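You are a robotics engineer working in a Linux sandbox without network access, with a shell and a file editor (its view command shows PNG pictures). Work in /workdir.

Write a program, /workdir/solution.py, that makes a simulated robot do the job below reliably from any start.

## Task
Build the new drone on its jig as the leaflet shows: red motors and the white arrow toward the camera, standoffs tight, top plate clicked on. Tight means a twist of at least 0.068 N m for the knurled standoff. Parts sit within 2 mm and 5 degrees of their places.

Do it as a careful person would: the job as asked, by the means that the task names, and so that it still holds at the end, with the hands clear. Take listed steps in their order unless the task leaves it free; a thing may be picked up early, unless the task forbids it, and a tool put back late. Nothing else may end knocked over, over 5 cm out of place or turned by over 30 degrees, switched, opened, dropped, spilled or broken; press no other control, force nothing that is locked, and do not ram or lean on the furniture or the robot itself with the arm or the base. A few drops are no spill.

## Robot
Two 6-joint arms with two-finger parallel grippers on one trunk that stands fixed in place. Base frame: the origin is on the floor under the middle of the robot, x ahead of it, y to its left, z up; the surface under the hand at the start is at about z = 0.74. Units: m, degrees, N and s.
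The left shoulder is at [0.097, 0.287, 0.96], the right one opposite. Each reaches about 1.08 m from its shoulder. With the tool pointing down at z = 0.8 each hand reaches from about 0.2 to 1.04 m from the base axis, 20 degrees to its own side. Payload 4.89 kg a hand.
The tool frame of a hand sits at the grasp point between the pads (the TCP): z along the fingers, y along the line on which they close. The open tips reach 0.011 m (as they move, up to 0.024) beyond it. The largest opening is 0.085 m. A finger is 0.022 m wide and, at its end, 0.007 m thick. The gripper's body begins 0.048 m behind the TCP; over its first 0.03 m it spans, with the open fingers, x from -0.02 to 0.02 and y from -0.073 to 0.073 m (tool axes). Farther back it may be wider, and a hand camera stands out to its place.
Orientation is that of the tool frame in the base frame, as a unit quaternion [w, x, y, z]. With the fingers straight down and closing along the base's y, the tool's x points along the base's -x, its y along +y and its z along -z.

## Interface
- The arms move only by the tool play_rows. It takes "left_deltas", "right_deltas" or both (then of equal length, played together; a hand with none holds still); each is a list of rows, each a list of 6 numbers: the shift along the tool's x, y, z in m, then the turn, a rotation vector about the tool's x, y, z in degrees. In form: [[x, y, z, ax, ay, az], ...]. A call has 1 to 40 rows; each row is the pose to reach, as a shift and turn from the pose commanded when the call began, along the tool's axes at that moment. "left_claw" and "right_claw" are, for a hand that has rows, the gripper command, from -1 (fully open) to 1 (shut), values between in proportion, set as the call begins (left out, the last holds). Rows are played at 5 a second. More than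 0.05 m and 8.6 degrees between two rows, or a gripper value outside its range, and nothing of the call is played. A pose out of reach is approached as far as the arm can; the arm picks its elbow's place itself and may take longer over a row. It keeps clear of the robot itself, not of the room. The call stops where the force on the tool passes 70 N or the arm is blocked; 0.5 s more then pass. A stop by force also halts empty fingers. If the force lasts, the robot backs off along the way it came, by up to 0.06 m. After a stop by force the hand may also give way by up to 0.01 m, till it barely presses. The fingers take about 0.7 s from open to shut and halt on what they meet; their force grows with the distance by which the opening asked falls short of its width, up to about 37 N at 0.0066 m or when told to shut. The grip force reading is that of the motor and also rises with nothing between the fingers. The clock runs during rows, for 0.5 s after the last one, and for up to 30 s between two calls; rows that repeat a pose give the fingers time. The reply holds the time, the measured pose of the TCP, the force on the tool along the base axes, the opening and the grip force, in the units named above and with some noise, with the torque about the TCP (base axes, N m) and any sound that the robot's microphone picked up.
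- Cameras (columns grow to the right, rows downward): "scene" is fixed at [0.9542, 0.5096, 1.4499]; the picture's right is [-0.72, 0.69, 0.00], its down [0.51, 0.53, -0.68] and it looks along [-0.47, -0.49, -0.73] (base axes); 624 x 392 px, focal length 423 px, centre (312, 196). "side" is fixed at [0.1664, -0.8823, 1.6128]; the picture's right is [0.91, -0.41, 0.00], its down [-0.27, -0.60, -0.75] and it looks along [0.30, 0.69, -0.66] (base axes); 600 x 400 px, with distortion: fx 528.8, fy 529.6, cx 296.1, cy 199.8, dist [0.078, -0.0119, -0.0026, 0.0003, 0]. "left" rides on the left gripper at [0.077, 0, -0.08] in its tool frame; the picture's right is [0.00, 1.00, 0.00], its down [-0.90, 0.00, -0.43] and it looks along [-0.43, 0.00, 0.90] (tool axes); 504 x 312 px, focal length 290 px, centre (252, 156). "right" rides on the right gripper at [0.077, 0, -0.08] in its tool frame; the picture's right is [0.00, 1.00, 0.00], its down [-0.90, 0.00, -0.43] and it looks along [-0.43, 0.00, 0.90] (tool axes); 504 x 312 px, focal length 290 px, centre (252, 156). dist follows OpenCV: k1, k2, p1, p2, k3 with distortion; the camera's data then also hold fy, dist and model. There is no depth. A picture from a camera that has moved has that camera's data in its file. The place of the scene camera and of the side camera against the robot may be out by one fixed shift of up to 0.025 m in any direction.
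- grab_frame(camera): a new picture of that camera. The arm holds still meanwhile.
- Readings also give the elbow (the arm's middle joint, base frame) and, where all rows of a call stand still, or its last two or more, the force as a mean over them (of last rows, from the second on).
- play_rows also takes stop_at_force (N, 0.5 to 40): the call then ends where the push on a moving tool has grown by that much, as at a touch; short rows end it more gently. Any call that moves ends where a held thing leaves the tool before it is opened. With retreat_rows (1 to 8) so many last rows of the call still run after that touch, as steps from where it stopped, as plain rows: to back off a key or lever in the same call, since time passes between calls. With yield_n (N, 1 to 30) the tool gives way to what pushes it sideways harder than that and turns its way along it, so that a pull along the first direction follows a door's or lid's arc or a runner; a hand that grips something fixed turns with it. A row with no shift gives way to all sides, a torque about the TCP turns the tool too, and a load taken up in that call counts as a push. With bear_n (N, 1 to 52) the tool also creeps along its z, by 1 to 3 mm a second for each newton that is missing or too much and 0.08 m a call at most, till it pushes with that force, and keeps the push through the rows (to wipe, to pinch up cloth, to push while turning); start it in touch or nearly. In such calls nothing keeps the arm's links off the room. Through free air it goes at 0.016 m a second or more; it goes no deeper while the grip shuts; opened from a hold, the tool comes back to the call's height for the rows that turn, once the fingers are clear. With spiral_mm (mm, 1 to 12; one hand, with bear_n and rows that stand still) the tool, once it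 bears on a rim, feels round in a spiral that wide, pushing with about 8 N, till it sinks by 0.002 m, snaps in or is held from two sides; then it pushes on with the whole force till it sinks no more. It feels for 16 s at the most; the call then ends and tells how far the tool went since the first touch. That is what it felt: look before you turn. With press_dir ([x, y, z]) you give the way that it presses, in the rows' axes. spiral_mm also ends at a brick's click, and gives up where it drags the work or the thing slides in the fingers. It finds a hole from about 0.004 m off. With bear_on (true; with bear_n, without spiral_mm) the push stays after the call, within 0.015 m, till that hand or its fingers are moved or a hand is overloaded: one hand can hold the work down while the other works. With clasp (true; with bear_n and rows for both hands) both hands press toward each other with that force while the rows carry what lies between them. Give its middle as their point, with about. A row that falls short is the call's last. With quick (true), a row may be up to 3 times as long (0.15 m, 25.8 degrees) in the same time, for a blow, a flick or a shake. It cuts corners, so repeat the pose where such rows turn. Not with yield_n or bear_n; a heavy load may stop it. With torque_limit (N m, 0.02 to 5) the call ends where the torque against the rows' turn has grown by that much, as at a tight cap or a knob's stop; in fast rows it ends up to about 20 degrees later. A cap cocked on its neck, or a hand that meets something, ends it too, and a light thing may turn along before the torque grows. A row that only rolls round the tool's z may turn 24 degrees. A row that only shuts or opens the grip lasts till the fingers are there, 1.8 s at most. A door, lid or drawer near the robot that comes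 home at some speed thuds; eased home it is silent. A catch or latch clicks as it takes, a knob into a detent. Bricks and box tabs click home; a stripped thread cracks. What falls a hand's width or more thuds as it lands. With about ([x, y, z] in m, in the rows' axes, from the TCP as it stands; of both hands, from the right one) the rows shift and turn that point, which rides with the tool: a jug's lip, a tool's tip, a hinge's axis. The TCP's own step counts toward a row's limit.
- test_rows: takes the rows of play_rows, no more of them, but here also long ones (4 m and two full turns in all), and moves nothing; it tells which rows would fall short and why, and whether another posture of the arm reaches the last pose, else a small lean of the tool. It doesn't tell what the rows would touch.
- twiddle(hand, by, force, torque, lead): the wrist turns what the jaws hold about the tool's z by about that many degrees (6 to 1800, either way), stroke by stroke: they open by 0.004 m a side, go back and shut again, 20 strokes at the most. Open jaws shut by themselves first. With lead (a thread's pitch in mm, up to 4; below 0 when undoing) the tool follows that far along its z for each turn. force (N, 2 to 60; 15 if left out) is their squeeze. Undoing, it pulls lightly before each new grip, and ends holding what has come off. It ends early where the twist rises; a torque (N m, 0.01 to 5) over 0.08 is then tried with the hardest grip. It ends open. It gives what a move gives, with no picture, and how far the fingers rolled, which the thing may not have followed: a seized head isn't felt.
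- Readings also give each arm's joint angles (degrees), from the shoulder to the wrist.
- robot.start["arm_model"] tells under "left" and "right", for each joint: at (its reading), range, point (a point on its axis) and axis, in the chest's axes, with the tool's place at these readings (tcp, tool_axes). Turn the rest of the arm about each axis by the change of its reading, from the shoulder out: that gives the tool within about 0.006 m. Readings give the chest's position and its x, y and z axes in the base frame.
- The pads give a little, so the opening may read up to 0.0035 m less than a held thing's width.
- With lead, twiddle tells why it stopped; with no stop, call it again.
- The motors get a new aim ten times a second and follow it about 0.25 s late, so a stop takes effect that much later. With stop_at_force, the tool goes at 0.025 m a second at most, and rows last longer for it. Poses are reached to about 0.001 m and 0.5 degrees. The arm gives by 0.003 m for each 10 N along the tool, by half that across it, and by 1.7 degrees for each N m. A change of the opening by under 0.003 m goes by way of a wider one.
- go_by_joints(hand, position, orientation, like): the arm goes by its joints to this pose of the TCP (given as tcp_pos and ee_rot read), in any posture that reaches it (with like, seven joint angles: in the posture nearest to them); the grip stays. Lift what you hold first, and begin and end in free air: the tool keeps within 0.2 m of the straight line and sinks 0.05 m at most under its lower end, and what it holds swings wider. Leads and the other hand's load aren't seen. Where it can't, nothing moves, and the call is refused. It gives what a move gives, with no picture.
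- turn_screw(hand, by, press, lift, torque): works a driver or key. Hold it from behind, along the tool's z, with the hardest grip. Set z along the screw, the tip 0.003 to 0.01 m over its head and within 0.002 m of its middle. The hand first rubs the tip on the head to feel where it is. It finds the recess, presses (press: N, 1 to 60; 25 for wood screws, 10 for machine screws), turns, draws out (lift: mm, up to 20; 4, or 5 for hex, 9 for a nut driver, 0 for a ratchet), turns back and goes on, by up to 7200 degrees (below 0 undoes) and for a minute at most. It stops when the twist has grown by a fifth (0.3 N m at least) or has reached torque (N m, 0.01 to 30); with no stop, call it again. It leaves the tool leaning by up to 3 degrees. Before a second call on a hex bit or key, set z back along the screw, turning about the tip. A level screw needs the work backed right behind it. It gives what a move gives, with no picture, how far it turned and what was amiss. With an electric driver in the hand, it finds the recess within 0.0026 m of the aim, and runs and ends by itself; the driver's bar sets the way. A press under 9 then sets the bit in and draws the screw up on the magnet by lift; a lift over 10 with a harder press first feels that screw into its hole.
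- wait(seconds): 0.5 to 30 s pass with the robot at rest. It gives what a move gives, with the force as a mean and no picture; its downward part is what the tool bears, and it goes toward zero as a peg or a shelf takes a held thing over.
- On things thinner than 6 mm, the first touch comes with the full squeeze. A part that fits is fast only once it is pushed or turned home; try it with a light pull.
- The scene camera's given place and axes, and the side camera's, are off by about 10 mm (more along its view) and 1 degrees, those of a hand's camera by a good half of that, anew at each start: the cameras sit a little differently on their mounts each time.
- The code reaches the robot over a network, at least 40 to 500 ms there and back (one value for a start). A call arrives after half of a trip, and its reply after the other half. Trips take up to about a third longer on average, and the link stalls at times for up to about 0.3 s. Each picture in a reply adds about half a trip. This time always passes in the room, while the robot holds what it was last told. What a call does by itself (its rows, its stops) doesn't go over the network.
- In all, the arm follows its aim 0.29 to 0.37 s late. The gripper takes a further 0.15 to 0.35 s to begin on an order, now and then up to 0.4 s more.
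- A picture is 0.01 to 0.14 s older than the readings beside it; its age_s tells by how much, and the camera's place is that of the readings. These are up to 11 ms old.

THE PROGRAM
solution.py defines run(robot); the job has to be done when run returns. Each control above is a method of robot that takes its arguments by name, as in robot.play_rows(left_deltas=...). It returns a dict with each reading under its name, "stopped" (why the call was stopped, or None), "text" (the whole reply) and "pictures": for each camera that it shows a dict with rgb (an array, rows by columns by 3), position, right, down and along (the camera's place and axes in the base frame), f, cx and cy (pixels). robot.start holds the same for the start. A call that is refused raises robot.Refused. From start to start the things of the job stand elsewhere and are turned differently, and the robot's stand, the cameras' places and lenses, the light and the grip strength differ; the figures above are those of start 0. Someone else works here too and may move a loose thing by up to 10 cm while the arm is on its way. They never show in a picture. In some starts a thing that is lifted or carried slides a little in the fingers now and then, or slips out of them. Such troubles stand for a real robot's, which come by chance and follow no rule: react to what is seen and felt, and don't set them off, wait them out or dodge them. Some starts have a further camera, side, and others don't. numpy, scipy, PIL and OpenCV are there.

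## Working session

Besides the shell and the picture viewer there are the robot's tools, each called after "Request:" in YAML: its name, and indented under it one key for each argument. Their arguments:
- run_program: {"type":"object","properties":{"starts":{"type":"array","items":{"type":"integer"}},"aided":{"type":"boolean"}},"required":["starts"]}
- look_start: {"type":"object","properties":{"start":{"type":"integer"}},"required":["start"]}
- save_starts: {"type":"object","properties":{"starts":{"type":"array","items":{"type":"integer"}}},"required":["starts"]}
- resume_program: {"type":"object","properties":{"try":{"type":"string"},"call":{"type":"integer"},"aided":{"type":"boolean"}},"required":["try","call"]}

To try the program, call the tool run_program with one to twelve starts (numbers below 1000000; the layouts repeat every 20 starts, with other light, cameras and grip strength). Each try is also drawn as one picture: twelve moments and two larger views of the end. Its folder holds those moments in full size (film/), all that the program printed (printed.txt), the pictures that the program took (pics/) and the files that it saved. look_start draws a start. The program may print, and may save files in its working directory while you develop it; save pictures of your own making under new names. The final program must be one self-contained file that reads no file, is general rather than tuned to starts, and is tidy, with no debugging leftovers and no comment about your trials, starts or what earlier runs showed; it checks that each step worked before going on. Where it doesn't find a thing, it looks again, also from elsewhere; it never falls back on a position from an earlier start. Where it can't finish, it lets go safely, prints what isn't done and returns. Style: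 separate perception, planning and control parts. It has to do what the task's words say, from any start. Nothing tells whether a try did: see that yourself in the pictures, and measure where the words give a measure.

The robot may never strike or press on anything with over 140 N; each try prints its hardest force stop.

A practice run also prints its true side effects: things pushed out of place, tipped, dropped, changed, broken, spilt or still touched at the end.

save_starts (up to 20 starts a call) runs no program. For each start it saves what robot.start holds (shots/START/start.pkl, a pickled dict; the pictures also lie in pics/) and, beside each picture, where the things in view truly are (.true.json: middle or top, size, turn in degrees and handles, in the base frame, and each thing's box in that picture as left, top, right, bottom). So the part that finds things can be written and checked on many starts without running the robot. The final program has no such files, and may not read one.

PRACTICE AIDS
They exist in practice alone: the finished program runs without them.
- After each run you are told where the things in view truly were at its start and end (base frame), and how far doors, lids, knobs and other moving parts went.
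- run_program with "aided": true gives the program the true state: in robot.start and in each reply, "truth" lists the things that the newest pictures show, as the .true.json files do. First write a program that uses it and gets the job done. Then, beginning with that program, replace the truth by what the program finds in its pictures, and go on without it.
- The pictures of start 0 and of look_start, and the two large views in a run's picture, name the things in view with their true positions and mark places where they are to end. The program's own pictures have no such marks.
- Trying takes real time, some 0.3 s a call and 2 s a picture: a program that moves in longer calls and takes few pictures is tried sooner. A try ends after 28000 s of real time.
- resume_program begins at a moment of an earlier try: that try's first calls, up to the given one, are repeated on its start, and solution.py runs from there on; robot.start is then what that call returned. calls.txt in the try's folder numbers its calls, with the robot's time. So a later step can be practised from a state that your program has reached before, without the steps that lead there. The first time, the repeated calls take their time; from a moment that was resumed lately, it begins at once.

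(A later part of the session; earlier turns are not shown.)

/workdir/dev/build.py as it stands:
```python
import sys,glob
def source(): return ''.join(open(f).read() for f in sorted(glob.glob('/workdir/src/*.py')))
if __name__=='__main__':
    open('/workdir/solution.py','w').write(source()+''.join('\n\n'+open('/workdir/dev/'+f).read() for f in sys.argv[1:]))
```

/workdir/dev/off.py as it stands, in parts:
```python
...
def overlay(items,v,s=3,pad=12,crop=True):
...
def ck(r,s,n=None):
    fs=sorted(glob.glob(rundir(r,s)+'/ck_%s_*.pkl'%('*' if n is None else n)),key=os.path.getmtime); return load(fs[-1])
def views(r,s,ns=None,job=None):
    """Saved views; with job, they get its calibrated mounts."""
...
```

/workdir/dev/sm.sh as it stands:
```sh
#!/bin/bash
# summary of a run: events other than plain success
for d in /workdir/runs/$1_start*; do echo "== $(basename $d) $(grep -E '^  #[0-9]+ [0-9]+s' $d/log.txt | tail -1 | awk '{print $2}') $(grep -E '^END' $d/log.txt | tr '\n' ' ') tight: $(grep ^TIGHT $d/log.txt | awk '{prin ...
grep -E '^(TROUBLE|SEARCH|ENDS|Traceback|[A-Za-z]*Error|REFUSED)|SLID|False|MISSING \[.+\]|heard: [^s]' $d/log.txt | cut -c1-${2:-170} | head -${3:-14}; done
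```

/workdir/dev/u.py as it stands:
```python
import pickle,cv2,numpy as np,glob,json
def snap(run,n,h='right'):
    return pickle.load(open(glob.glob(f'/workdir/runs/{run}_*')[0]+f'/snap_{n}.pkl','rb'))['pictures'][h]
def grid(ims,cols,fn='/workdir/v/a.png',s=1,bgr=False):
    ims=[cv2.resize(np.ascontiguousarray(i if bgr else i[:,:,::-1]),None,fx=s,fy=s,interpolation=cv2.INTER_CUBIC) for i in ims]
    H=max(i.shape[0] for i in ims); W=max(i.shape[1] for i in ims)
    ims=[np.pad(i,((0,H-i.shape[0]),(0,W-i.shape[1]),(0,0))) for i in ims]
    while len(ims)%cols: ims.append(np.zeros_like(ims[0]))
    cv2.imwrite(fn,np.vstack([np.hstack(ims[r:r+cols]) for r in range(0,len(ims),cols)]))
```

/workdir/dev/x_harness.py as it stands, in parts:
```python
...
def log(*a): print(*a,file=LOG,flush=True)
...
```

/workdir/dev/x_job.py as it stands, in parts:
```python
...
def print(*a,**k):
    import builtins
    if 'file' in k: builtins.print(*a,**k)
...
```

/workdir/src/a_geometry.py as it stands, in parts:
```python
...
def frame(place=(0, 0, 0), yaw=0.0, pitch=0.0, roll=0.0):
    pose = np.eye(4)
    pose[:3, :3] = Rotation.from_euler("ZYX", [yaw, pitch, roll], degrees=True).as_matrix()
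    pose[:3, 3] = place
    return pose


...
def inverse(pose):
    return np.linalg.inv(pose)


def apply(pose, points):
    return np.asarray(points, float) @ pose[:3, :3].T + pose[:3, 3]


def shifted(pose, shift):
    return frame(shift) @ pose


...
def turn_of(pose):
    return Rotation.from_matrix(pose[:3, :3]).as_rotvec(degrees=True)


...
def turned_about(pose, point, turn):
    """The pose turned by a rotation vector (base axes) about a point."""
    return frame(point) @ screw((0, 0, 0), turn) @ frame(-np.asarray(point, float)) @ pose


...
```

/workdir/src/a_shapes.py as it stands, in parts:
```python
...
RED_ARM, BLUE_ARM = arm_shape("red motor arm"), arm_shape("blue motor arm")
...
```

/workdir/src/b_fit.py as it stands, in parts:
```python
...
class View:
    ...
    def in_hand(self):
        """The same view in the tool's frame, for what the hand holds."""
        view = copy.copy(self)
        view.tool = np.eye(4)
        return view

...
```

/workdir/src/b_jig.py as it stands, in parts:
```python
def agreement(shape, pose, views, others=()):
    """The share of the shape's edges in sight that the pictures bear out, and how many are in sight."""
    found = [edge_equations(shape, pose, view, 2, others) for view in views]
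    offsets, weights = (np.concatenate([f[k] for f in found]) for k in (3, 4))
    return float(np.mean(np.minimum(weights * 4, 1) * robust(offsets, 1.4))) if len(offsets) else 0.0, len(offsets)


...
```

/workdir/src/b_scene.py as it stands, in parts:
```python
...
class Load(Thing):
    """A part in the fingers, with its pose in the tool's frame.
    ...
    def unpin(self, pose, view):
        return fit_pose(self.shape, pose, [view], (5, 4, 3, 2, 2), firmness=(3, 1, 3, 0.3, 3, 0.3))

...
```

```bash
cd /workdir; dev/sm.sh 018 150 9; tail -12 runs/018_start21/log.txt | cut -c1-200
```

```text
== 018_start21 607s END crash  tight: 
Traceback (most recent call last):
TypeError: log() got an unexpected keyword argument 'sep'
== 018_start24 611s END crash  tight: 
Traceback (most recent call last):
TypeError: log() got an unexpected keyword argument 'sep'
== 018_start26 165s END crash  tight: 
follow clamp plate SLID pin [ 0.4  0.3  2.1  0.   0.2 -0.2] 0.71 free [-0.2  0.3  2.9  0.1  0.3 -0.1] 0.75
TROUBLE a pose is out of the arm's reach
TROUBLE a pose is out of the arm's reach
TROUBLE a pose is out of the arm's reach
TROUBLE a pose is out of the arm's reach
TROUBLE a pose is out of the arm's reach
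TROUBLE a pose is out of the arm's reach
TROUBLE a pose is out of the arm's reach
TROUBLE a pose is out of the arm's reach
== 018_start27 616s END crash  tight: 
measure blue motor arm [114.02  26.67  -0.21][-74.28  -0.29   0.12] -> False [114.02  26.67  -0.21][-74.28  -0.29   0.12] [0.02, 0.03, 0.05]
measure blue motor arm [138.71 105.13  -1.01][-66.28   0.54   1.7 ] -> False [138.71 105.13  -1.01][-66.28   0.54   1.7 ] [0.2, 0.18, 0.28]
Traceback (most recent call last):
TypeError: log() got an unexpected keyword argument 'sep'
== 018_start29 233s END crash  tight: 
TROUBLE the bottom plate does not go into its place
TROUBLE a pose is out of the arm's reach
TROUBLE a pose is out of the arm's reach
TROUBLE a pose is out of the arm's reach
TROUBLE a pose is out of the arm's reach
TROUBLE a pose is out of the arm's reach
TROUBLE a pose is out of the arm's reach
TROUBLE a pose is out of the arm's reach
TROUBLE a pose is out of the arm's reach
== 018_start30 651s END crash  tight: 
Traceback (most recent call last):
TypeError: log() got an unexpected keyword argument 'sep'
== 018_start31 664s END crash  tight: 
TROUBLE the right hand stopped on its way: stopped in row 11 (right hand): the held thing left the tool; the commanded pose is now the measured one
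SEARCH blue motor arm [ 805.7 -102.5  836.1]
follow clamp plate SLID pin [ 0.9 -0.4 -1.3 -0.   0.5  0.2] 0.77 free [ 0.3 -0.4 -0.4 -0.1  0.6  0.1] 0.77
Traceback (most recent call last):
TypeError: log() got an unexpected keyword argument 'sep'
== 018_start32 656s END crash  tight: 
TROUBLE the right hand stopped on its way: stopped in row 13 (right hand): the held thing left the tool; the commanded pose is now the measured one
SEARCH red motor arm [ 509.9 -147.6  832.3]
follow blue motor arm SLID pin [ 0.3 -0.  -0.4 -0.1 -3.7  1.3] 0.42 free [ 0.2  0.  -0.5 -0.3 -2.9  0.8] 0.38
measure blue motor arm [ 0.61 -0.43 27.  ][45.1  0.   0. ] -> False [ 0.61 -0.43 27.  ][45.1  0.   0. ] [0.31, 0.37, 0.41]
CHECK blue motor arm False [0.14 0.   0.09]
Traceback (most recent call last):
TypeError: log() got an unexpected keyword argument 'sep'
== 018_start35 879s END crash  tight: 
TROUBLE the bottom plate does not go into its place
Traceback (most recent call last):
TypeError: log() got an unexpected keyword argument 'sep'
== 018_start36 741s END crash  tight: 
Traceback (most recent call last):
TypeError: log() got an unexpected keyword argument 'sep'
== 018_start37 592s END crash  tight: 
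Traceback (most recent call last):
TypeError: log() got an unexpected keyword argument 'sep'
== 018_start39 699s END crash  tight: 
jig [545.89  -0.03 739.87][0.02 0.   0.  ] ['jig', 'rack', 'stand', 'block', 'leaflet', 'camera box'] MISSING ['flight controller']
measure red motor arm [-135.29  113.65    0.12][31.28  0.01 -0.3 ] -> False [-135.29  113.65    0.12][31.28  0.01 -0.3 ] [0.03, 0.05, 0.02]
follow red motor arm SLID pin [-1.3 -0.1  0.   0.   2.6 -0. ] 0.77 free [-1.1 -0.1  0.1  0.2  1.2  0. ] 0.79
Traceback (most recent call last):
TypeError: log() got an unexpected keyword argument 'sep'
  File "solution.py", line 1599, in build_in
    hand.tighten()
    ~~~~~~~~~~~~^^
  File "solution.py", line 1821, in _tighten
    _probe(h,(3,8,16)); _yaw(h,'fwd')
    ~~~~~~^^^^^^^^^^^^
  File "solution.py", line 1810, in _probe
    log('X probe',*[' '.join(map(str,o)) for o in out],sep=' | '); h.hold(17); h.travel([start])
    ~~~^^^^^^^^^^^^^^^^^^^^^^^^^^^^^^^^^^^^^^^^^^^^^^^^^^^^^^^^^^
TypeError: log() got an unexpected keyword argument 'sep'

END crash
```

```bash
cd /workdir; f=runs/018_start26/log.txt; n=$(grep -n "^TAKE" $f | head -1 | cut -d: -f1); sed -n "$n,+40p" $f | cut -c1-200 | grep -v grab_frame | uniq | tail -22; tail -14 $f | cut -c1-160; echo; f=runs/018_start29/log.txt;  n=$(grep -n "^TAKE" $f | head -1 | cut -d: -f1); sed -n "$((n-1)),+120p" $f | cut -c1-170 | grep -v grab_frame | sed -e "s/, 'press_dir.*\]}/}/" | uniq | head -100
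```

```text
  #75 159s r rows5  [796.7  63.3 857.4] F [0.4, -0.6, 1.3] w39.9 g0   
TROUBLE a pose is out of the arm's reach
RECOVER
  #76 161s r rows1  [796.6  63.3 857.3] F [0.3, -0.1, -0.7] w39.9 g0   
TROUBLE a pose is out of the arm's reach
RECOVER
  #77 162s r rows1  [796.6  63.3 857.3] F [0.0, 0.2, 0.7] w39.9 g0   
TROUBLE a pose is out of the arm's reach
RECOVER
  #78 164s r rows1  [796.7  64.4 857.3] F [-1.0, 0.0, -0.4] w39.9 g0   
TROUBLE a pose is out of the arm's reach
RECOVER
  #79 165s r rows1  [797.   64.3 858.6] F [0.3, 0.0, -0.9] w39.9 g0   
TROUBLE a pose is out of the arm's reach
RECOVER
TROUBLE a pose is out of the arm's reach
RECOVER
TROUBLE a pose is out of the arm's reach
RECOVER
TROUBLE a pose is out of the arm's reach
RECOVER
TROUBLE a pose is out of the arm's reach
    ~~~~~~~~~~^^
  File "solution.py", line 1668, in finish
    self.use(side)
    ~~~~~~~~^^^^^^
  File "solution.py", line 1387, in use
    hand.travel([raised(hand.pose, max(0, 1000 - hand.pose[2, 3])), PARKS[hand.side]])
    ~~~~~~~~~~~^^^^^^^^^^^^^^^^^^^^^^^^^^^^^^^^^^^^^^^^^^^^^^^^^^^^^^^^^^^^^^^^^^^^^^^
  File "solution.py", line 1311, in travel
    poses = self.arm.path([self.pose] + list(waypoints), step)
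  File "solution.py", line 981, in path
    raise Trouble("a pose is out of the arm's reach")
<run_path>.Trouble: a pose is out of the arm's reach

END crash

measure bottom plate [-151.3   255.63   10.33][147.4   -5.06   3.64] -> True [-150.81  255.46   10.55][147.4   -5.37   3.93] [0.75, 0.7, 0.6]
TAKE left bottom plate [-150.81  255.46   10.55][147.4   -5.37   3.93] grip [-56.5   -0.    33.76][ -0.   0. 180.] to [ 0.  0. 24.][0. 0. 0.]
  #60 133s l rows2 {'claw': 0.28} [551.8 126.5 827.8] F [-0.3, -0.2, 0.6] w30.9 g0   
  #61 135s l rows3  [548.1 124.6 799.1] F [0.9, -0.2, -0.6] w30.9 g0   
  #62 136s l rows1  [548.6 125.4 799.3] F [-0.1, -0.2, -0.1] w30.9 g0   
  #63 139s l rows7 {'stop_at_force': 4} [546.3 126.1 779.1] F [0.3, -0.2, -0.6] w30.9 g0   
  #64 140s l rows1  [546.3 126.1 779.2] F [0.3, -0.6, -0.2] w30.9 g0   
  #65 142s l rows1  [546.2 124.5 779.2] F [0.6, -0.1, -0.1] w30.9 g0   
  #66 143s l rows1  [547.1 125.3 778.3] F [0.5, 0.1, 0.6] w30.9 g0   
  #67 145s l rows2 {'claw': 1.0} [547.1 125.3 778.3] F [-0.3, -0.5, 0.2] w22.1 g39   
load bottom plate [57.29 -0.74 33.37][  -0.18    0.11 -179.75] pin [-0.3  0.7 -0.   0.  -0.   0.1] 0.75 free [-0.3  0.7 -0.   0.1  0.1  0.1]
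  #69 148s l rows4  [546.7 125.3 812.7] F [-0.2, -0.8, -0.9] w22.1 g39   
  #70 153s l rows20  [589.7 -98.9 842.8] F [-0.2, -0.1, -0.6] w22.1 g39   
SEAT bottom plate [ 0.  0. 24.][0. 0. 0.]
follow bottom plate  pin [-0.3  0.7  0.  -0.   0.   0.6] 0.51 free [-0.3  0.8  0.5 -0.  -1.7  0. ] 0.77
  #72 156s l rows4  [589.1 -99.8 807.3] F [0.5, 0.4, 0.0] w22.1 g39   
   miss [ 0.2  0.1 10.1]
  #73 159s l rows16 {'stop_at_force': 2} [ 588.8 -100.4  801.1] F [0.3, -0.7, -0.7] w22.1 g39 stopped in row 11 (left): TOUCH  
   miss [-0.1 -0.6  3.8]
  #74 161s l rows4 {'bear_n': 4} [ 588.4 -100.3  799.9] F [-0.8, -0.1, 2.5] w22.1 g39   
   miss [-0.2 -0.5  3.2]
  #75 162s l rows2  [589.2 -99.4 808.9] F [0.0, -0.3, -0.2] w22.1 g38   
follow bottom plate  pin [-0.3  0.6  0.  -0.   0.   0.6] 0.52 free [-0.3  0.8  0.5 -0.1 -1.5  0. ] 0.74
  #77 165s l rows1  [588.8 -99.5 806.7] F [0.3, 0.0, -0.7] w22.1 g39   
   miss [0.  0.2 9.7]
  #78 168s l rows16 {'stop_at_force': 2} [ 588.5 -100.2  799.9] F [-0.8, 0.7, 1.1] w22.1 g39 stopped in row 10 (left): TOUCH  
   miss [-0.2 -0.5  3.1]
  #79 170s l rows4 {'bear_n': 4} [588.5 -99.7 799.2] F [0.7, -1.2, 2.2] w22.1 g39   
   miss [ 0.1 -0.3  2.9]
  #80 171s l rows2  [588.4 -99.5 809.3] F [0.6, 0.4, -0.4] w22.1 g38   
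follow bottom plate  pin [-0.4  0.6  0.  -0.   0.   0.7] 0.54 free [-0.4  0.8  0.5 -0.  -1.4  0.1] 0.72
  #82 173s l rows1  [ 590.2 -100.   806.6] F [-0.2, -0.5, -0.9] w22.1 g38   
  #83 175s l rows1  [ 589.5 -100.8  808.4] F [-0.1, 0.7, -0.2] w22.1 g38   
  #84 176s l rows1  [ 590.3 -100.   808.1] F [0.2, 0.5, -1.0] w22.1 g39   
   miss [ 1.1 -0.  10.5]
  #85 178s l rows16 {'stop_at_force': 2} [ 590.1 -100.   805.6] F [-1.2, 0.1, -1.6] w22.1 g39 stopped in row 4 (left): TOUCH  
   miss [ 1.  -0.1  8.1]
  #86 180s l rows4 {'bear_n': 4} [ 589.7 -100.   804.1] F [-4.1, 0.2, 3.4] w22.1 g39   
   miss [ 0.9 -0.3  7.2]
  #87 181s l rows2  [589.7 -99.7 808.5] F [-0.4, 0.3, -0.8] w22.1 g39   
follow bottom plate  pin [-0.4  0.6  0.  -0.   0.   0.6] 0.54 free [-0.3  0.8  0.5 -0.  -1.4  0.1] 0.73
  #89 183s l rows1  [588.9 -98.9 808.5] F [-0.7, 0.4, -0.5] w22.1 g39   
  #90 185s l rows1  [588.3 -99.7 807.3] F [-0.4, 0.0, -0.7] w22.1 g39   
   miss [-0.7 -0.2 10. ]
  #91 188s l rows16 {'stop_at_force': 2} [ 588.4 -100.3  800.6] F [1.0, -0.1, -0.7] w22.1 g39 stopped in row 9 (left): TOUCH  
   miss [-0.5 -0.8  3.6]
  #92 190s l rows4 {'bear_n': 4} [ 588.2 -100.1  799.4] F [0.2, 0.7, 3.2] w22.1 g39   
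   miss [-0.4 -0.6  2.8]
  #93 191s l rows2  [587.9 -99.3 808.8] F [0.2, -0.7, 0.1] w22.1 g39   
follow bottom plate  pin [-0.4  0.6  0.  -0.   0.   0.7] 0.54 free [-0.3  0.8  0.5 -0.  -1.4  0.1] 0.73
  #95 193s l rows1  [589.4 -99.4 807.5] F [0.4, 0.3, -0.9] w22.1 g39   
  #96 194s l rows1  [589.3 -99.4 807.5] F [0.2, -0.1, -0.6] w22.1 g39   
  #97 196s l rows1  [588.5 -98.6 807.4] F [0.3, 0.3, -0.6] w22.1 g39   
   miss [-0.5  0.9 10.1]
  #98 198s l rows16 {'stop_at_force': 2} [588.4 -99.4 803.8] F [-0.3, -0.4, 0.1] w22.1 g39 stopped in row 7 (left): TOUCH  
   miss [-0.5 -0.   6.6]
  #99 200s l rows4 {'bear_n': 4} [589.3 -99.2 799.9] F [-0.4, -4.7, 2.6] w22.1 g39   
   miss [0.6 0.1 3.1]
  #100 201s l rows2  [588.8 -98.8 808.7] F [0.2, 0.0, -1.2] w22.1 g39   
follow bottom plate  pin [-0.4  0.6  0.1 -0.   0.   0.7] 0.54 free [-0.3  0.8  0.5 -0.  -1.3  0.2] 0.73
  #102 204s l rows1  [589.6 -99.5 807.4] F [0.0, -0.4, -0.5] w22.1 g39   
  #103 205s l rows1  [ 588.8 -100.1  807.5] F [-0.6, -0.5, -0.9] w22.1 g39   
   miss [-0.2 -0.3 10.2]
  #104 208s l rows16 {'stop_at_force': 2} [ 588.4 -100.6  801.1] F [-0.1, 1.0, 0.8] w22.1 g38 stopped in row 9 (left): TOUCH  
   miss [-0.6 -0.8  3.8]
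  #105 210s l rows4 {'bear_n': 4} [ 589.1 -100.3  799.4] F [0.9, 2.4, 2.0] w22.1 g39   
   miss [ 0.4 -0.5  2.7]
  #106 211s l rows2  [ 588.2 -100.7  810.5] F [-0.5, -0.4, -1.3] w22.1 g39   
TROUBLE the bottom plate does not go into its place
RECOVER
  #107 213s l rows5  [588.4 -99.5 859.5] F [-0.1, -0.1, -1.2] w22.1 g39   
  #108 216s l rows4  [ 588.4 -100.9  894.4] F [-0.4, -1.0, -1.1] w22.1 g38   
  #109 218s l rows6  [ 576.  -311.7  816.6] F [0.0, 0.4, -0.1] w22.1 g39   
follow bottom plate  pin [-0.4  0.5  0.1 -0.   0.   0.5] 0.58 free [-0.3  0.7  0.3 -0.  -1.1  0.2] 0.75
  #111 220s l rows3  [ 578.2 -312.6  787.6] F [0.1, 0.1, -0.5] w22.1 g39   
  #112 224s l rows15 {'stop_at_force': 2.5} [ 578.4 -311.8  776.7] F [-0.2, 0.7, 0.3] w22.1 g39 stopped in row 11 (left): TOUCH  
  #113 226s l rows2 {'claw': 0.27} [ 578.4 -312.   776.7] F [0.4, 0.7, -0.3] w30.8 g0   
  #114 228s l rows5  [ 578.7 -311.9  816.3] F [-0.1, 0.5, 0.4] w30.8 g0   
TROUBLE a pose is out of the arm's reach
RECOVER
  #115 231s l rows5  [ 578.5 -311.9  858.5] F [-0.8, -0.3, 0.4] w30.8 g0   
TROUBLE a pose is out of the arm's reach
RECOVER
  #116 232s l rows1  [ 578.5 -311.9  858.3] F [0.4, -0.4, 0.4] w30.8 g0   
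TROUBLE a pose is out of the arm's reach
RECOVER
  #117 233s l rows1  [ 578.3 -311.9  858.9] F [-0.4, 0.2, -0.3] w30.8 g0   
TROUBLE a pose is out of the arm's reach
RECOVER
TROUBLE a pose is out of the arm's reach
RECOVER
TROUBLE a pose is out of the arm's reach
RECOVER
TROUBLE a pose is out of the arm's reach
RECOVER
TROUBLE a pose is out of the arm's reach
RECOVER
TROUBLE a pose is out of the arm's reach
RECOVER
TROUBLE a pose is out of the arm's reach
```

```bash
cd /workdir; cat > dev/t21.py <<'E'
import re,glob,sys,collections,numpy as np
np.set_printoptions(suppress=True,linewidth=200,precision=1)
D=collections.defaultdict(list)
for f in sorted(sum([glob.glob(f'runs/{r}_start*/log.txt') for r in sys.argv[1:]],[])):
    first=None
    for l in open(f):
        m=re.match(r'(load|follow) ([a-z ]+?) +(\[.*\] |SLID )?pin \[(.*?)\] ([\d.]+) free \[(.*?)\]( [\d.]+)?',l)
        if not m: continue
        v=np.array(m[6].split(),float)
        if m[1]=='load': first=v; s0=float(m[5]); n=0
        elif n==0:
            n+=1; D[m[2].split()[-1] if 'arm' in m[2] else m[2]].append((f[5:16],v-first,s0,float(m[5]),float(m[7]),first))
for k,L in D.items():
    d=np.array([e[1] for e in L]); print(k,len(L),'median|d|',np.median(np.abs(d),0),'p80',np.percentile(np.abs(d),80,0),'mean',np.median(d,0),'first',np.median([e[5] for e in L],0),np.std([e[5] for e in L],0))
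    for e in L:
        if abs(e[1][2])>0.9 or abs(e[1][4])>1.3: print('    ',*e[:5])
E
python3 dev/t21.py 017 018
```

```text
bottom plate 16 median|d| [0.  0.1 0.1 0.1 0.2 0.1] p80 [0.1 0.1 0.2 0.1 0.4 0.1] mean [ 0.   0.   0.   0.  -0.1  0. ] first [-0.2  0.1  0.2  0.   0.2  0. ] [0.2 0.4 0.3 0.1 0.3 0.2]
     018_start29 [ 0.   0.1  0.5 -0.1 -1.8 -0.1] 0.75 0.51 0.77
     018_start35 [ 0.1 -0.1  0.3  0.  -1.9  0. ] 0.8 0.5 0.79
arm 64 median|d| [0.1 0.  0.2 0.  0.3 0.1] p80 [0.3 0.1 0.3 0.1 0.8 0.3] mean [0.  0.  0.  0.  0.2 0. ] first [-0.6  0.  -0.1  0.   0.5  0. ] [0.3 0.4 0.5 0.1 0.8 0.3]
     017_start8/ [ 0.1 -0.  -0.1  0.1  1.4  0. ] 0.66 0.77 0.8
     018_start32 [ 0.9  0.1 -0.4 -0.2 -3.4  0.8] 0.76 0.42 0.38
     018_start35 [ 0.3 -0.  -0.4  0.1  1.6  0. ] 0.88 0.79 0.84
     018_start39 [-0.5  0.1  0.   0.   2.8  0. ] 0.62 0.77 0.79
     018_start39 [ 0.6  0.   0.   0.1 -1.7 -0.1] 0.75 0.77 0.79
clamp plate 17 median|d| [0.5 0.  0.5 0.1 0.3 0. ] p80 [0.6 0.1 0.8 0.1 0.4 0.1] mean [ 0.5  0.  -0.5  0.   0.1  0. ] first [-0.3  0.1  0.8  0.   0.   0. ] [0.2 0.3 0.5 0.1 0.2 0.2]
     018_start26 [0.2 0.  2.2 0.  0.1 0.1] 0.79 0.71 0.75
     018_start31 [ 0.9  0.  -1.4 -0.1  0.6  0.1] 0.79 0.77 0.77
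standoff 40 median|d| [0.2 0.1 0.2 0.  0.2 0. ] p80 [0.3 0.2 0.5 0.  0.6 0. ] mean [ 0.   0.   0.   0.  -0.2  0. ] first [-0.6  0.   0.3  0.  -0.6  0. ] [0.5 0.6 0.4 0.  0.8 0. ]
     018_start31 [ 0.3  0.2  0.5  0.1 -1.6  0. ] 0.81 0.72 0.78
     018_start36 [-0.8  0.3  0.8  0.  -1.4 -0. ] 0.58 0.76 0.9
     018_start37 [-0.8  0.2  0.9  0.  -2.3  0. ] 0.71 0.78 0.85
flight controller 5 median|d| [0.2 0.  0.3 0.  0.4 0. ] p80 [0.3 0.1 0.4 0.  0.5 0.1] mean [-0.2  0.   0.3  0.  -0.1  0. ] first [-0.4  0.1  0.7  0.   0.7  0. ] [0.5 0.3 0.3 0.  0.4 0.3]
top plate 5 median|d| [0.2 0.1 0.3 0.  0.1 0.1] p80 [0.3 0.1 1.  0.1 1.5 0.2] mean [ 0.1  0.1  0.3  0.  -0.1  0. ] first [ 0.1 -0.1 -0.5  0.   0.8  0.2] [0.3 0.3 0.  0.  0.2 0.5]
     017_start14 [ 0.6  0.   3.5 -0.  -5.2  0.1] 0.73 0.61 0.72
```

```bash
cd /workdir; f=runs/018_start35/log.txt; grep -E "^(TAKE|load|follow|SEAT|   miss|TROUBLE|CHECK|measure)" $f | head -42 | cut -c1-150 | tr '\n' '~' | sed -e 's/~   miss/ /g' | tr '~' '\n'; echo; for s in 21 24 26 27 30 31 32 36 37 39; do grep -A14 "^SEAT bottom" runs/018_start$s/log.txt | grep -E "miss|follow" | cut -c1-110| tr '\n' ' ' | sed -e 's/   miss//g'; echo; done
```

```text
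CHECKPOINT 55 survey
measure standoff [-64.17 -37.81   7.89][-0.01  0.    0.  ] -> True [-64.2  -37.68   7.87][-0.01 -0.   -0.  ] [0.96, 0.95, 0.82]
TAKE right standoff [-64.2  -37.68   7.87][-0.01 -0.   -0.  ] grip [-3.5  -6.06 39.  ][-120.    0. -180.] to [-125. -180.    0.][-0.01  0.    0.  ]
load standoff [-7.28  0.24 39.4 ][-120.25   -0.16 -179.96] pin [ 0.1 -0.4  0.   0.  -0.   0. ] 0.55 free [ 0.  -0.5  0.1  0.  -0.3  0. ]
follow standoff  pin [-0.1 -0.7  0.   0.  -0.   0. ] 0.76 free [-0.4 -0.6  0.8  0.  -1.   0. ] 0.78
measure bottom plate [-210.04  171.55    2.97][-82.65  -1.22   5.78] -> True [-210.17  171.16    2.73][-82.47  -1.42   5.39] [0.83, 0.77, 0.73]
TAKE left bottom plate [-210.17  171.16    2.73][-82.47  -1.42   5.39] grip [-56.5   -0.    33.76][ -0.   0. 180.] to [ 0.  0. 24.][-0.  0.  0.]
load bottom plate [56.83  0.41 33.78][ -0.21  -0.01 179.88] pin [-0.2 -0.6  0.  -0.   0.   0.1] 0.80 free [-0.2 -0.7  0.1 -0.2 -0.2  0.2]
SEAT bottom plate [ 0.  0. 24.][-0.  0.  0.]
follow bottom plate  pin [-0.3 -0.7  0.  -0.   0.  -0.4] 0.50 free [-0.1 -0.8  0.4 -0.2 -2.1  0.2] 0.79  [0.  0.  9.9]  [0.1 1.  4.8]  [-0.2 -0.1  3.3]
follow bottom plate  pin [-0.3 -0.6  0.  -0.   0.  -0.5] 0.58 free [-0.2 -0.8  0.4 -0.2 -1.4 -0. ] 0.79  [ 0.2 -0.4 10.6]  [0.1 0.1 6.9]  [ 0.8 -0.2  3. ]
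follow bottom plate  pin [-0.3 -0.6  0.  -0.   0.  -0.5] 0.59 free [-0.2 -0.8  0.4 -0.2 -1.4 -0. ] 0.80  [ 0.7 -0.5  9.9]  [0.8 0.2 7.9]  [1.  0.  6.7]
follow bottom plate  pin [-0.3 -0.7  0.   0.   0.  -0.4] 0.61 free [-0.2 -0.8  0.4 -0.2 -1.2  0. ] 0.80  [-0.6 -0.4  9.8]  [-0.   0.3  7.2]  [-0.4  0.2  3.7]
follow bottom plate  pin [-0.2 -0.7  0.   0.   0.  -0.3] 0.60 free [-0.2 -0.8  0.4 -0.2 -1.2  0. ] 0.78  [ 0.   0.7 10. ]  [0.8 1.1 3.9]  [0.4 0.4 2.8]
follow bottom plate  pin [-0.2 -0.7  0.   0.   0.  -0.3] 0.60 free [-0.2 -0.8  0.4 -0.2 -1.2  0. ] 0.77  [-0.5 -1.1 10.1]  [ 0.2 -1.2  8.2]  [-0.5 -1.   7.6]
TROUBLE the bottom plate does not go into its place
follow bottom plate  pin [-0.2 -0.7  0.1  0.   0.   0.3] 0.61 free [-0.2 -0.7  0.6 -0.1 -0.9  0.1] 0.81
measure bottom plate [ 10.15 210.26   0.  ][59.99  0.    0.  ] -> True [ 11.51 210.59  -0.17][59.89  0.18 -0.26] [0.69, 0.76, 0.67]
TAKE left bottom plate [ 11.51 210.59  -0.17][59.89  0.18 -0.26] grip [-56.5   -0.    33.76][ -0.   0. 180.] to [ 0.  0. 24.][-0.  0.  0.]
load bottom plate [56.01  0.63 34.24][   0.51   -0.36 -179.93] pin [-0.1 -0.2  0.   0.   0.  -0. ] 0.71 free [-0.2 -0.2  0.7 -0.   0.5 -0. ]
SEAT bottom plate [ 0.  0. 24.][-0.  0.  0.]
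follow bottom plate  pin [-0.2 -0.2  0.   0.   0.  -0. ] 0.79 free [-0.3 -0.2  0.6 -0.   0.2 -0. ] 0.82  [ 0.2 -0.1 10.9]  [ 0.4 -0.2  0.1]

follow bottom plate  pin [-0.1 -0.3  0.   0.   0.   0. ] 0.70 free [-0.2 -0.2  0.8  0.1  0.1  0. ] 0.76  [ 0.4 -0.2 10. ]  [-0.1 -0.4  3.3]  [ 0.5 -0.4  0.2] 
follow bottom plate  pin [ 0.1  0.2  0.  -0.  -0.  -0.1] 0.85 free [ 0.1  0.2  0.  -0.1 -0.1 -0.2] 0.85  [-0.3 -0.3  9.3]  [ 0.1 -0.2  0.1] 

follow bottom plate  pin [-0.2  0.   0.  -0.   0.   0. ] 0.86 free [-0.2 -0.   0.2 -0.1  0.1 -0. ] 0.87  [ 0.1 -0.2 10.5]  [ 0.1 -0.2  0.2] 
follow bottom plate  pin [-0.3  0.4  0.  -0.   0.  -0.3] 0.81 free [-0.4  0.4  0.2 -0.1  0.2 -0.3] 0.81  [ 0.2  0.4 10.3]  [ 1.1 -0.3  4.6]  [0.4 0.5 1.6] follow bottom plate  pin [-0.3  0.3  0.  -0.   0.  -0.2] 0.79 free [-0.4  0.3  0.1 -0.1  0.2 -0.2] 0.79 
follow bottom plate  pin [ 0.1 -0.2  0.   0.   0.  -0.1] 0.82 free [-0.  -0.2  0.5  0.2  0.7 -0.1] 0.86  [-0.3 -0.4 10.1]  [-0.2 -0.4  0.7] 
follow bottom plate  pin [-0.3  0.4 -0.   0.   0.  -0.1] 0.80 free [-0.3  0.4  0.2  0.1  0.3 -0.1] 0.80  [-0.2  0.2  9.5]  [ 0.3  0.2 -0.3] 
follow bottom plate  pin [-0.4 -0.1  0.   0.   0.   0.2] 0.78 free [-0.4 -0.1  0.2  0.1 -0.   0.1] 0.79  [ 0.1 -0.5 10.6]  [-0.5 -0.2  2.7]  [-0.4 -0.2 -0.4] 
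follow bottom plate  pin [-0.4 -0.2  0.   0.   0.  -0.2] 0.80 free [-0.5 -0.1  0.4  0.1  0.2 -0.2] 0.82  [ 0.5  0.3 10.5]  [0.5 0.3 4. ]  [-0.  -0.1 -0. ] 
follow bottom plate  pin [-0.3 -0.6  0.  -0.   0.   0.3] 0.78 free [-0.3 -0.5  0.3 -0.2 -0.2  0.3] 0.82  [ 0.1  0.7 10. ]  [-0.1  0.2  0.1] 
```

```bash
cd /workdir; f=runs/018_start32/log.txt; n=$(grep -n "follow blue motor arm SLID" $f | head -1 | cut -d: -f1); sed -n "$((n-16)),+78p" $f | cut -c1-170 | sed -e "s/, 'press_dir.*\]}/}/" | grep -v "rows[0-9]* {'claw': -1.0}" | uniq | head -100
```

```text
  #197 grab_frame right
measure blue motor arm [  21.86 -268.91   -2.15][52.08 -0.39 -1.92] -> True [  21.01 -268.87    0.92][52.32  0.26 -0.06] [0.9, 0.87, 0.79]
TAKE right blue motor arm [  21.01 -268.87    0.92][52.32  0.26 -0.06] grip [107.6    0.    35.93][180.   0. 180.] to [ 0.61 -0.43 27.  ][45.1  0.   0. ]
  #198 322s r rows2 {'claw': 0.14} [ 732.8 -233.5  826.8] F [0.8, 0.1, 0.5] w36.5 g0   
  #199 323s r rows3  [ 731.4 -235.4  797.8] F [-0.1, -0.3, 0.5] w36.5 g0   
  #200 324s r rows1  [ 733.7 -233.2  796.7] F [-0.2, -0.3, 0.8] w36.5 g0   
  #201 325s r rows1  [ 733.4 -233.8  797.1] F [-0.8, 0.4, 0.3] w36.5 g0   
  #202 328s r rows8 {'stop_at_force': 4} [ 732.3 -232.7  774.8] F [0.7, 0.4, 0.1] w36.5 g0   
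  #203 328s r rows1  [ 732.8 -234.2  776.7] F [0.1, 0.4, -0.1] w36.5 g0   
  #204 330s r rows2 {'claw': 1.0} [ 732.8 -234.3  776.8] F [-0.5, 0.3, 1.0] w27.8 g43   
  #205 grab_frame right
load blue motor arm [107.24   0.64  36.98][-179.84    0.1   179.95] pin [-0.7 -0.1 -0.  -0.   0.   0. ] 0.76 free [-0.7 -0.1 -0.1 -0.1  0.5  0. ]
  #206 332s r rows4  [ 732.6 -234.1  811.9] F [-0.6, -0.8, -0.7] w27.8 g44   
  #207 335s r rows8  [720.5  26.  848.2] F [0.1, -0.3, -0.3] w27.6 g43   
SEAT blue motor arm [ 0.61 -0.43 27.  ][45.1  0.   0. ]
  #208 grab_frame right
follow blue motor arm SLID pin [ 0.3 -0.  -0.4 -0.1 -3.7  1.3] 0.42 free [ 0.2  0.  -0.5 -0.3 -2.9  0.8] 0.38
  #209 338s r rows3  [725.2  24.2 819.7] F [0.5, -0.3, 0.3] w27.6 g44   
  #210 338s r rows1  [723.5  26.5 820.8] F [-0.1, 0.0, -0.2] w27.6 g44   
   miss [-0.2  0.4 17.4]
  #211 343s r rows23 {'stop_at_force': 2} [724.6  26.4 806.5] F [-0.5, 0.9, -0.2] w27.6 g43 stopped in row 17 (right): TOUCH  
   miss [0.8 0.4 3.1]
  #212 344s r rows4 {'bear_n': 3} [724.   26.8 805.1] F [0.8, -0.2, 0.6] w27.6 g44   
   miss [0.2 0.5 2.1]
  #213 346s r rows2 {'claw': 0.14} [724.   26.8 805.1] F [0.5, -0.2, 0.1] w36.4 g0   
  #214 347s r rows4  [724.7  26.5 844.2] F [0.2, 0.1, -0.6] w36.4 g0   
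  #216 grab_frame right
  #218 grab_frame right
  #220 grab_frame right
frame [ 0.66 -0.29 23.53][ 0.01 -0.22 -0.12]
measure blue motor arm [ 0.61 -0.43 27.  ][45.1  0.   0. ] -> False [ 0.61 -0.43 27.  ][45.1  0.   0. ] [0.31, 0.37, 0.41]
CHECK blue motor arm False [0.14 0.   0.09]
  #221 360s r rows17  [ 400.  -518.8 1048.9] F [-0.4, -0.9, -0.3] w85.3 g0   
  #223 grab_frame left
  #225 grab_frame left
  #227 grab_frame left
measure blue motor arm [-4.89  6.18 47.29][40.77  9.93 -0.64] -> True [-4.96  5.87 47.17][40.65  9.81 -0.85] [0.8, 0.81, 0.76]
TAKE left blue motor arm [-4.96  5.87 47.17][40.65  9.81 -0.85] grip [107.6    0.    35.93][180.   0. 180.] to [ 0.66 -0.29 27.  ][45.01  0.    0.  ]
  #228 370s l rows2 {'claw': 0.14} [731.6  35.4 853.5] F [0.2, -0.6, -0.2] w36.8 g0   
  #229 371s l rows3  [728.9  32.3 825.7] F [-0.6, 0.2, -0.1] w36.8 g0   
  #230 372s l rows1  [729.   32.2 824.5] F [-0.3, 0.1, -0.1] w36.8 g0   
  #231 374s l rows7 {'stop_at_force': 4} [725.2  28.1 802.8] F [0.5, -0.6, -0.4] w36.8 g0   
  #232 375s l rows1  [726.   28.9 804. ] F [-0.3, -0.5, 0.3] w36.8 g0   
  #233 377s l rows2 {'claw': 1.0} [725.9  29.1 804.1] F [-0.1, 0.9, 1.1] w28.2 g43   
  #234 grab_frame left
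load blue motor arm [107.65  -0.26  35.81][179.81   0.01 179.9 ] pin [-0.1 -0.2 -0.  -0.   0.   0.4] 0.82 free [-0.  -0.2 -0.1 -0.1  0.4  0.3]
  #235 379s l rows4  [727.2  28.5 840.2] F [-0.1, 0.3, 0.0] w28.2 g44   
  #236 380s l rows3  [721.6  26.3 847.5] F [-0.2, 0.6, -0.6] w28.2 g44   
SEAT blue motor arm [ 0.66 -0.29 27.  ][45.01  0.    0.  ]
  #237 grab_frame left
follow blue motor arm  pin [-0.1 -0.2 -0.  -0.   0.   0.5] 0.78 free [ 0.1 -0.2 -0.3 -0.1  0.6  0.4] 0.80
  #238 382s l rows3  [723.2  26.7 820.1] F [0.0, 0.4, -0.1] w28.2 g44   
  #239 383s l rows1  [722.9  25.5 820.1] F [0.5, -1.0, -0.6] w28.2 g44   
   miss [ 0.2 -0.2 17.4]
  #240 388s l rows23 {'stop_at_force': 2} [721.8  25.7 802.5] F [0.3, 0.5, -0.7] w28.2 g44 stopped in row 21 (left): TOUCH  
   miss [-0.9 -0.  -0.2]
  #241 389s l rows2 {'claw': 0.14} [721.8  25.6 802.5] F [-0.6, 0.0, -0.2] w36.3 g0   
  #242 391s l rows4  [722.3  25.2 841.3] F [0.1, 0.1, 0.7] w36.3 g0   
  #244 grab_frame left
  #246 grab_frame left
  #248 grab_frame left
frame [ 0.51 -0.41 23.52][-0.03 -0.23 -0.13]
measure blue motor arm [ 0.66 -0.29 27.  ][45.01  0.    0.  ] -> True [-0.   -0.56 26.52][45.07  0.17 -0.05] [0.75, 0.75, 0.69]
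CHECK blue motor arm True [ 0.56 -0.57  0.2 ]
STEP 4 True cpu 9
  #249 398s r wait {'seconds': 0.5} [ 400.6 -519.6 1048.5] F [-1.1, 0.1, -1.1] w85.3 g0   
CHECKPOINT 249 step
  #252 grab_frame left
```

```bash
cd /workdir/dev; cat > t22.py <<'E'
from off import *
job=ck(18,32); a,b=views(18,32,[205,208],job)
first=frame((107.24,.64,36.98),-179.84,.1,179.95)
L=Load(BLUE_ARM,first,a,27.6); print(L.score)
v=b.in_hand(); R=[]
t=time.time()
for lean in range(-24,25,3):
  for z in (0,4,8):
    s=shifted(turned_about(L.unpinned,L.pivot,(0,lean,0)),(0,0,z)); p=L.unpin(s,v)
    sl=p@inverse(L.unpinned); R.append((agreement(BLUE_ARM,p,[v])[0],lean,z,np.round(apply(sl,L.pivot)-L.pivot,1),np.round(turn_of(sl),1),p))
print(time.time()-t)
R.sort(key=lambda r:-r[0])
for r in R[:12]: print(round(r[0],2),*r[1:5])
grid([overlay([(BLUE_ARM,L.pose)],a.in_hand(),2,crop=False),overlay([(BLUE_ARM,R[0][5])],v,2,crop=False)],2)
E
python3 t22.py
```

```text
0.7575006739904564
1.3468601703643799
0.37 -9 0 [0.4 0.1 0.1] [-0.1 -3.9  0.4]
0.37 3 0 [ 0.8  0.1 -0.3] [-0.2 -2.8  0.4]
0.37 -6 0 [ 0.5  0.1 -0. ] [-0.1 -3.5  0.5]
0.37 -3 0 [ 0.7  0.1 -0.3] [-0.1 -3.3  0.4]
0.37 0 0 [ 0.7  0.1 -0.3] [-0.1 -3.1  0.4]
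0.37 -6 4 [0.3 0.1 0.2] [-0.1 -3.7  0.4]
0.37 -3 4 [0.4 0.1 0.1] [-0.1 -3.4  0.5]
0.37 0 4 [ 0.6  0.1 -0.1] [-0.1 -3.1  0.5]
0.36 6 0 [ 0.7  0.1 -0.3] [-0.2 -2.4  0.4]
0.36 -12 0 [0.4 0.1 0.5] [-0.1 -6.   0.4]
0.35 -9 4 [0.8 0.1 0.5] [-0.1 -8.6  0.3]
0.34 -21 0 [ 2.6 -0.2  0.1] [  0.1 -22.9  -0.1]
```

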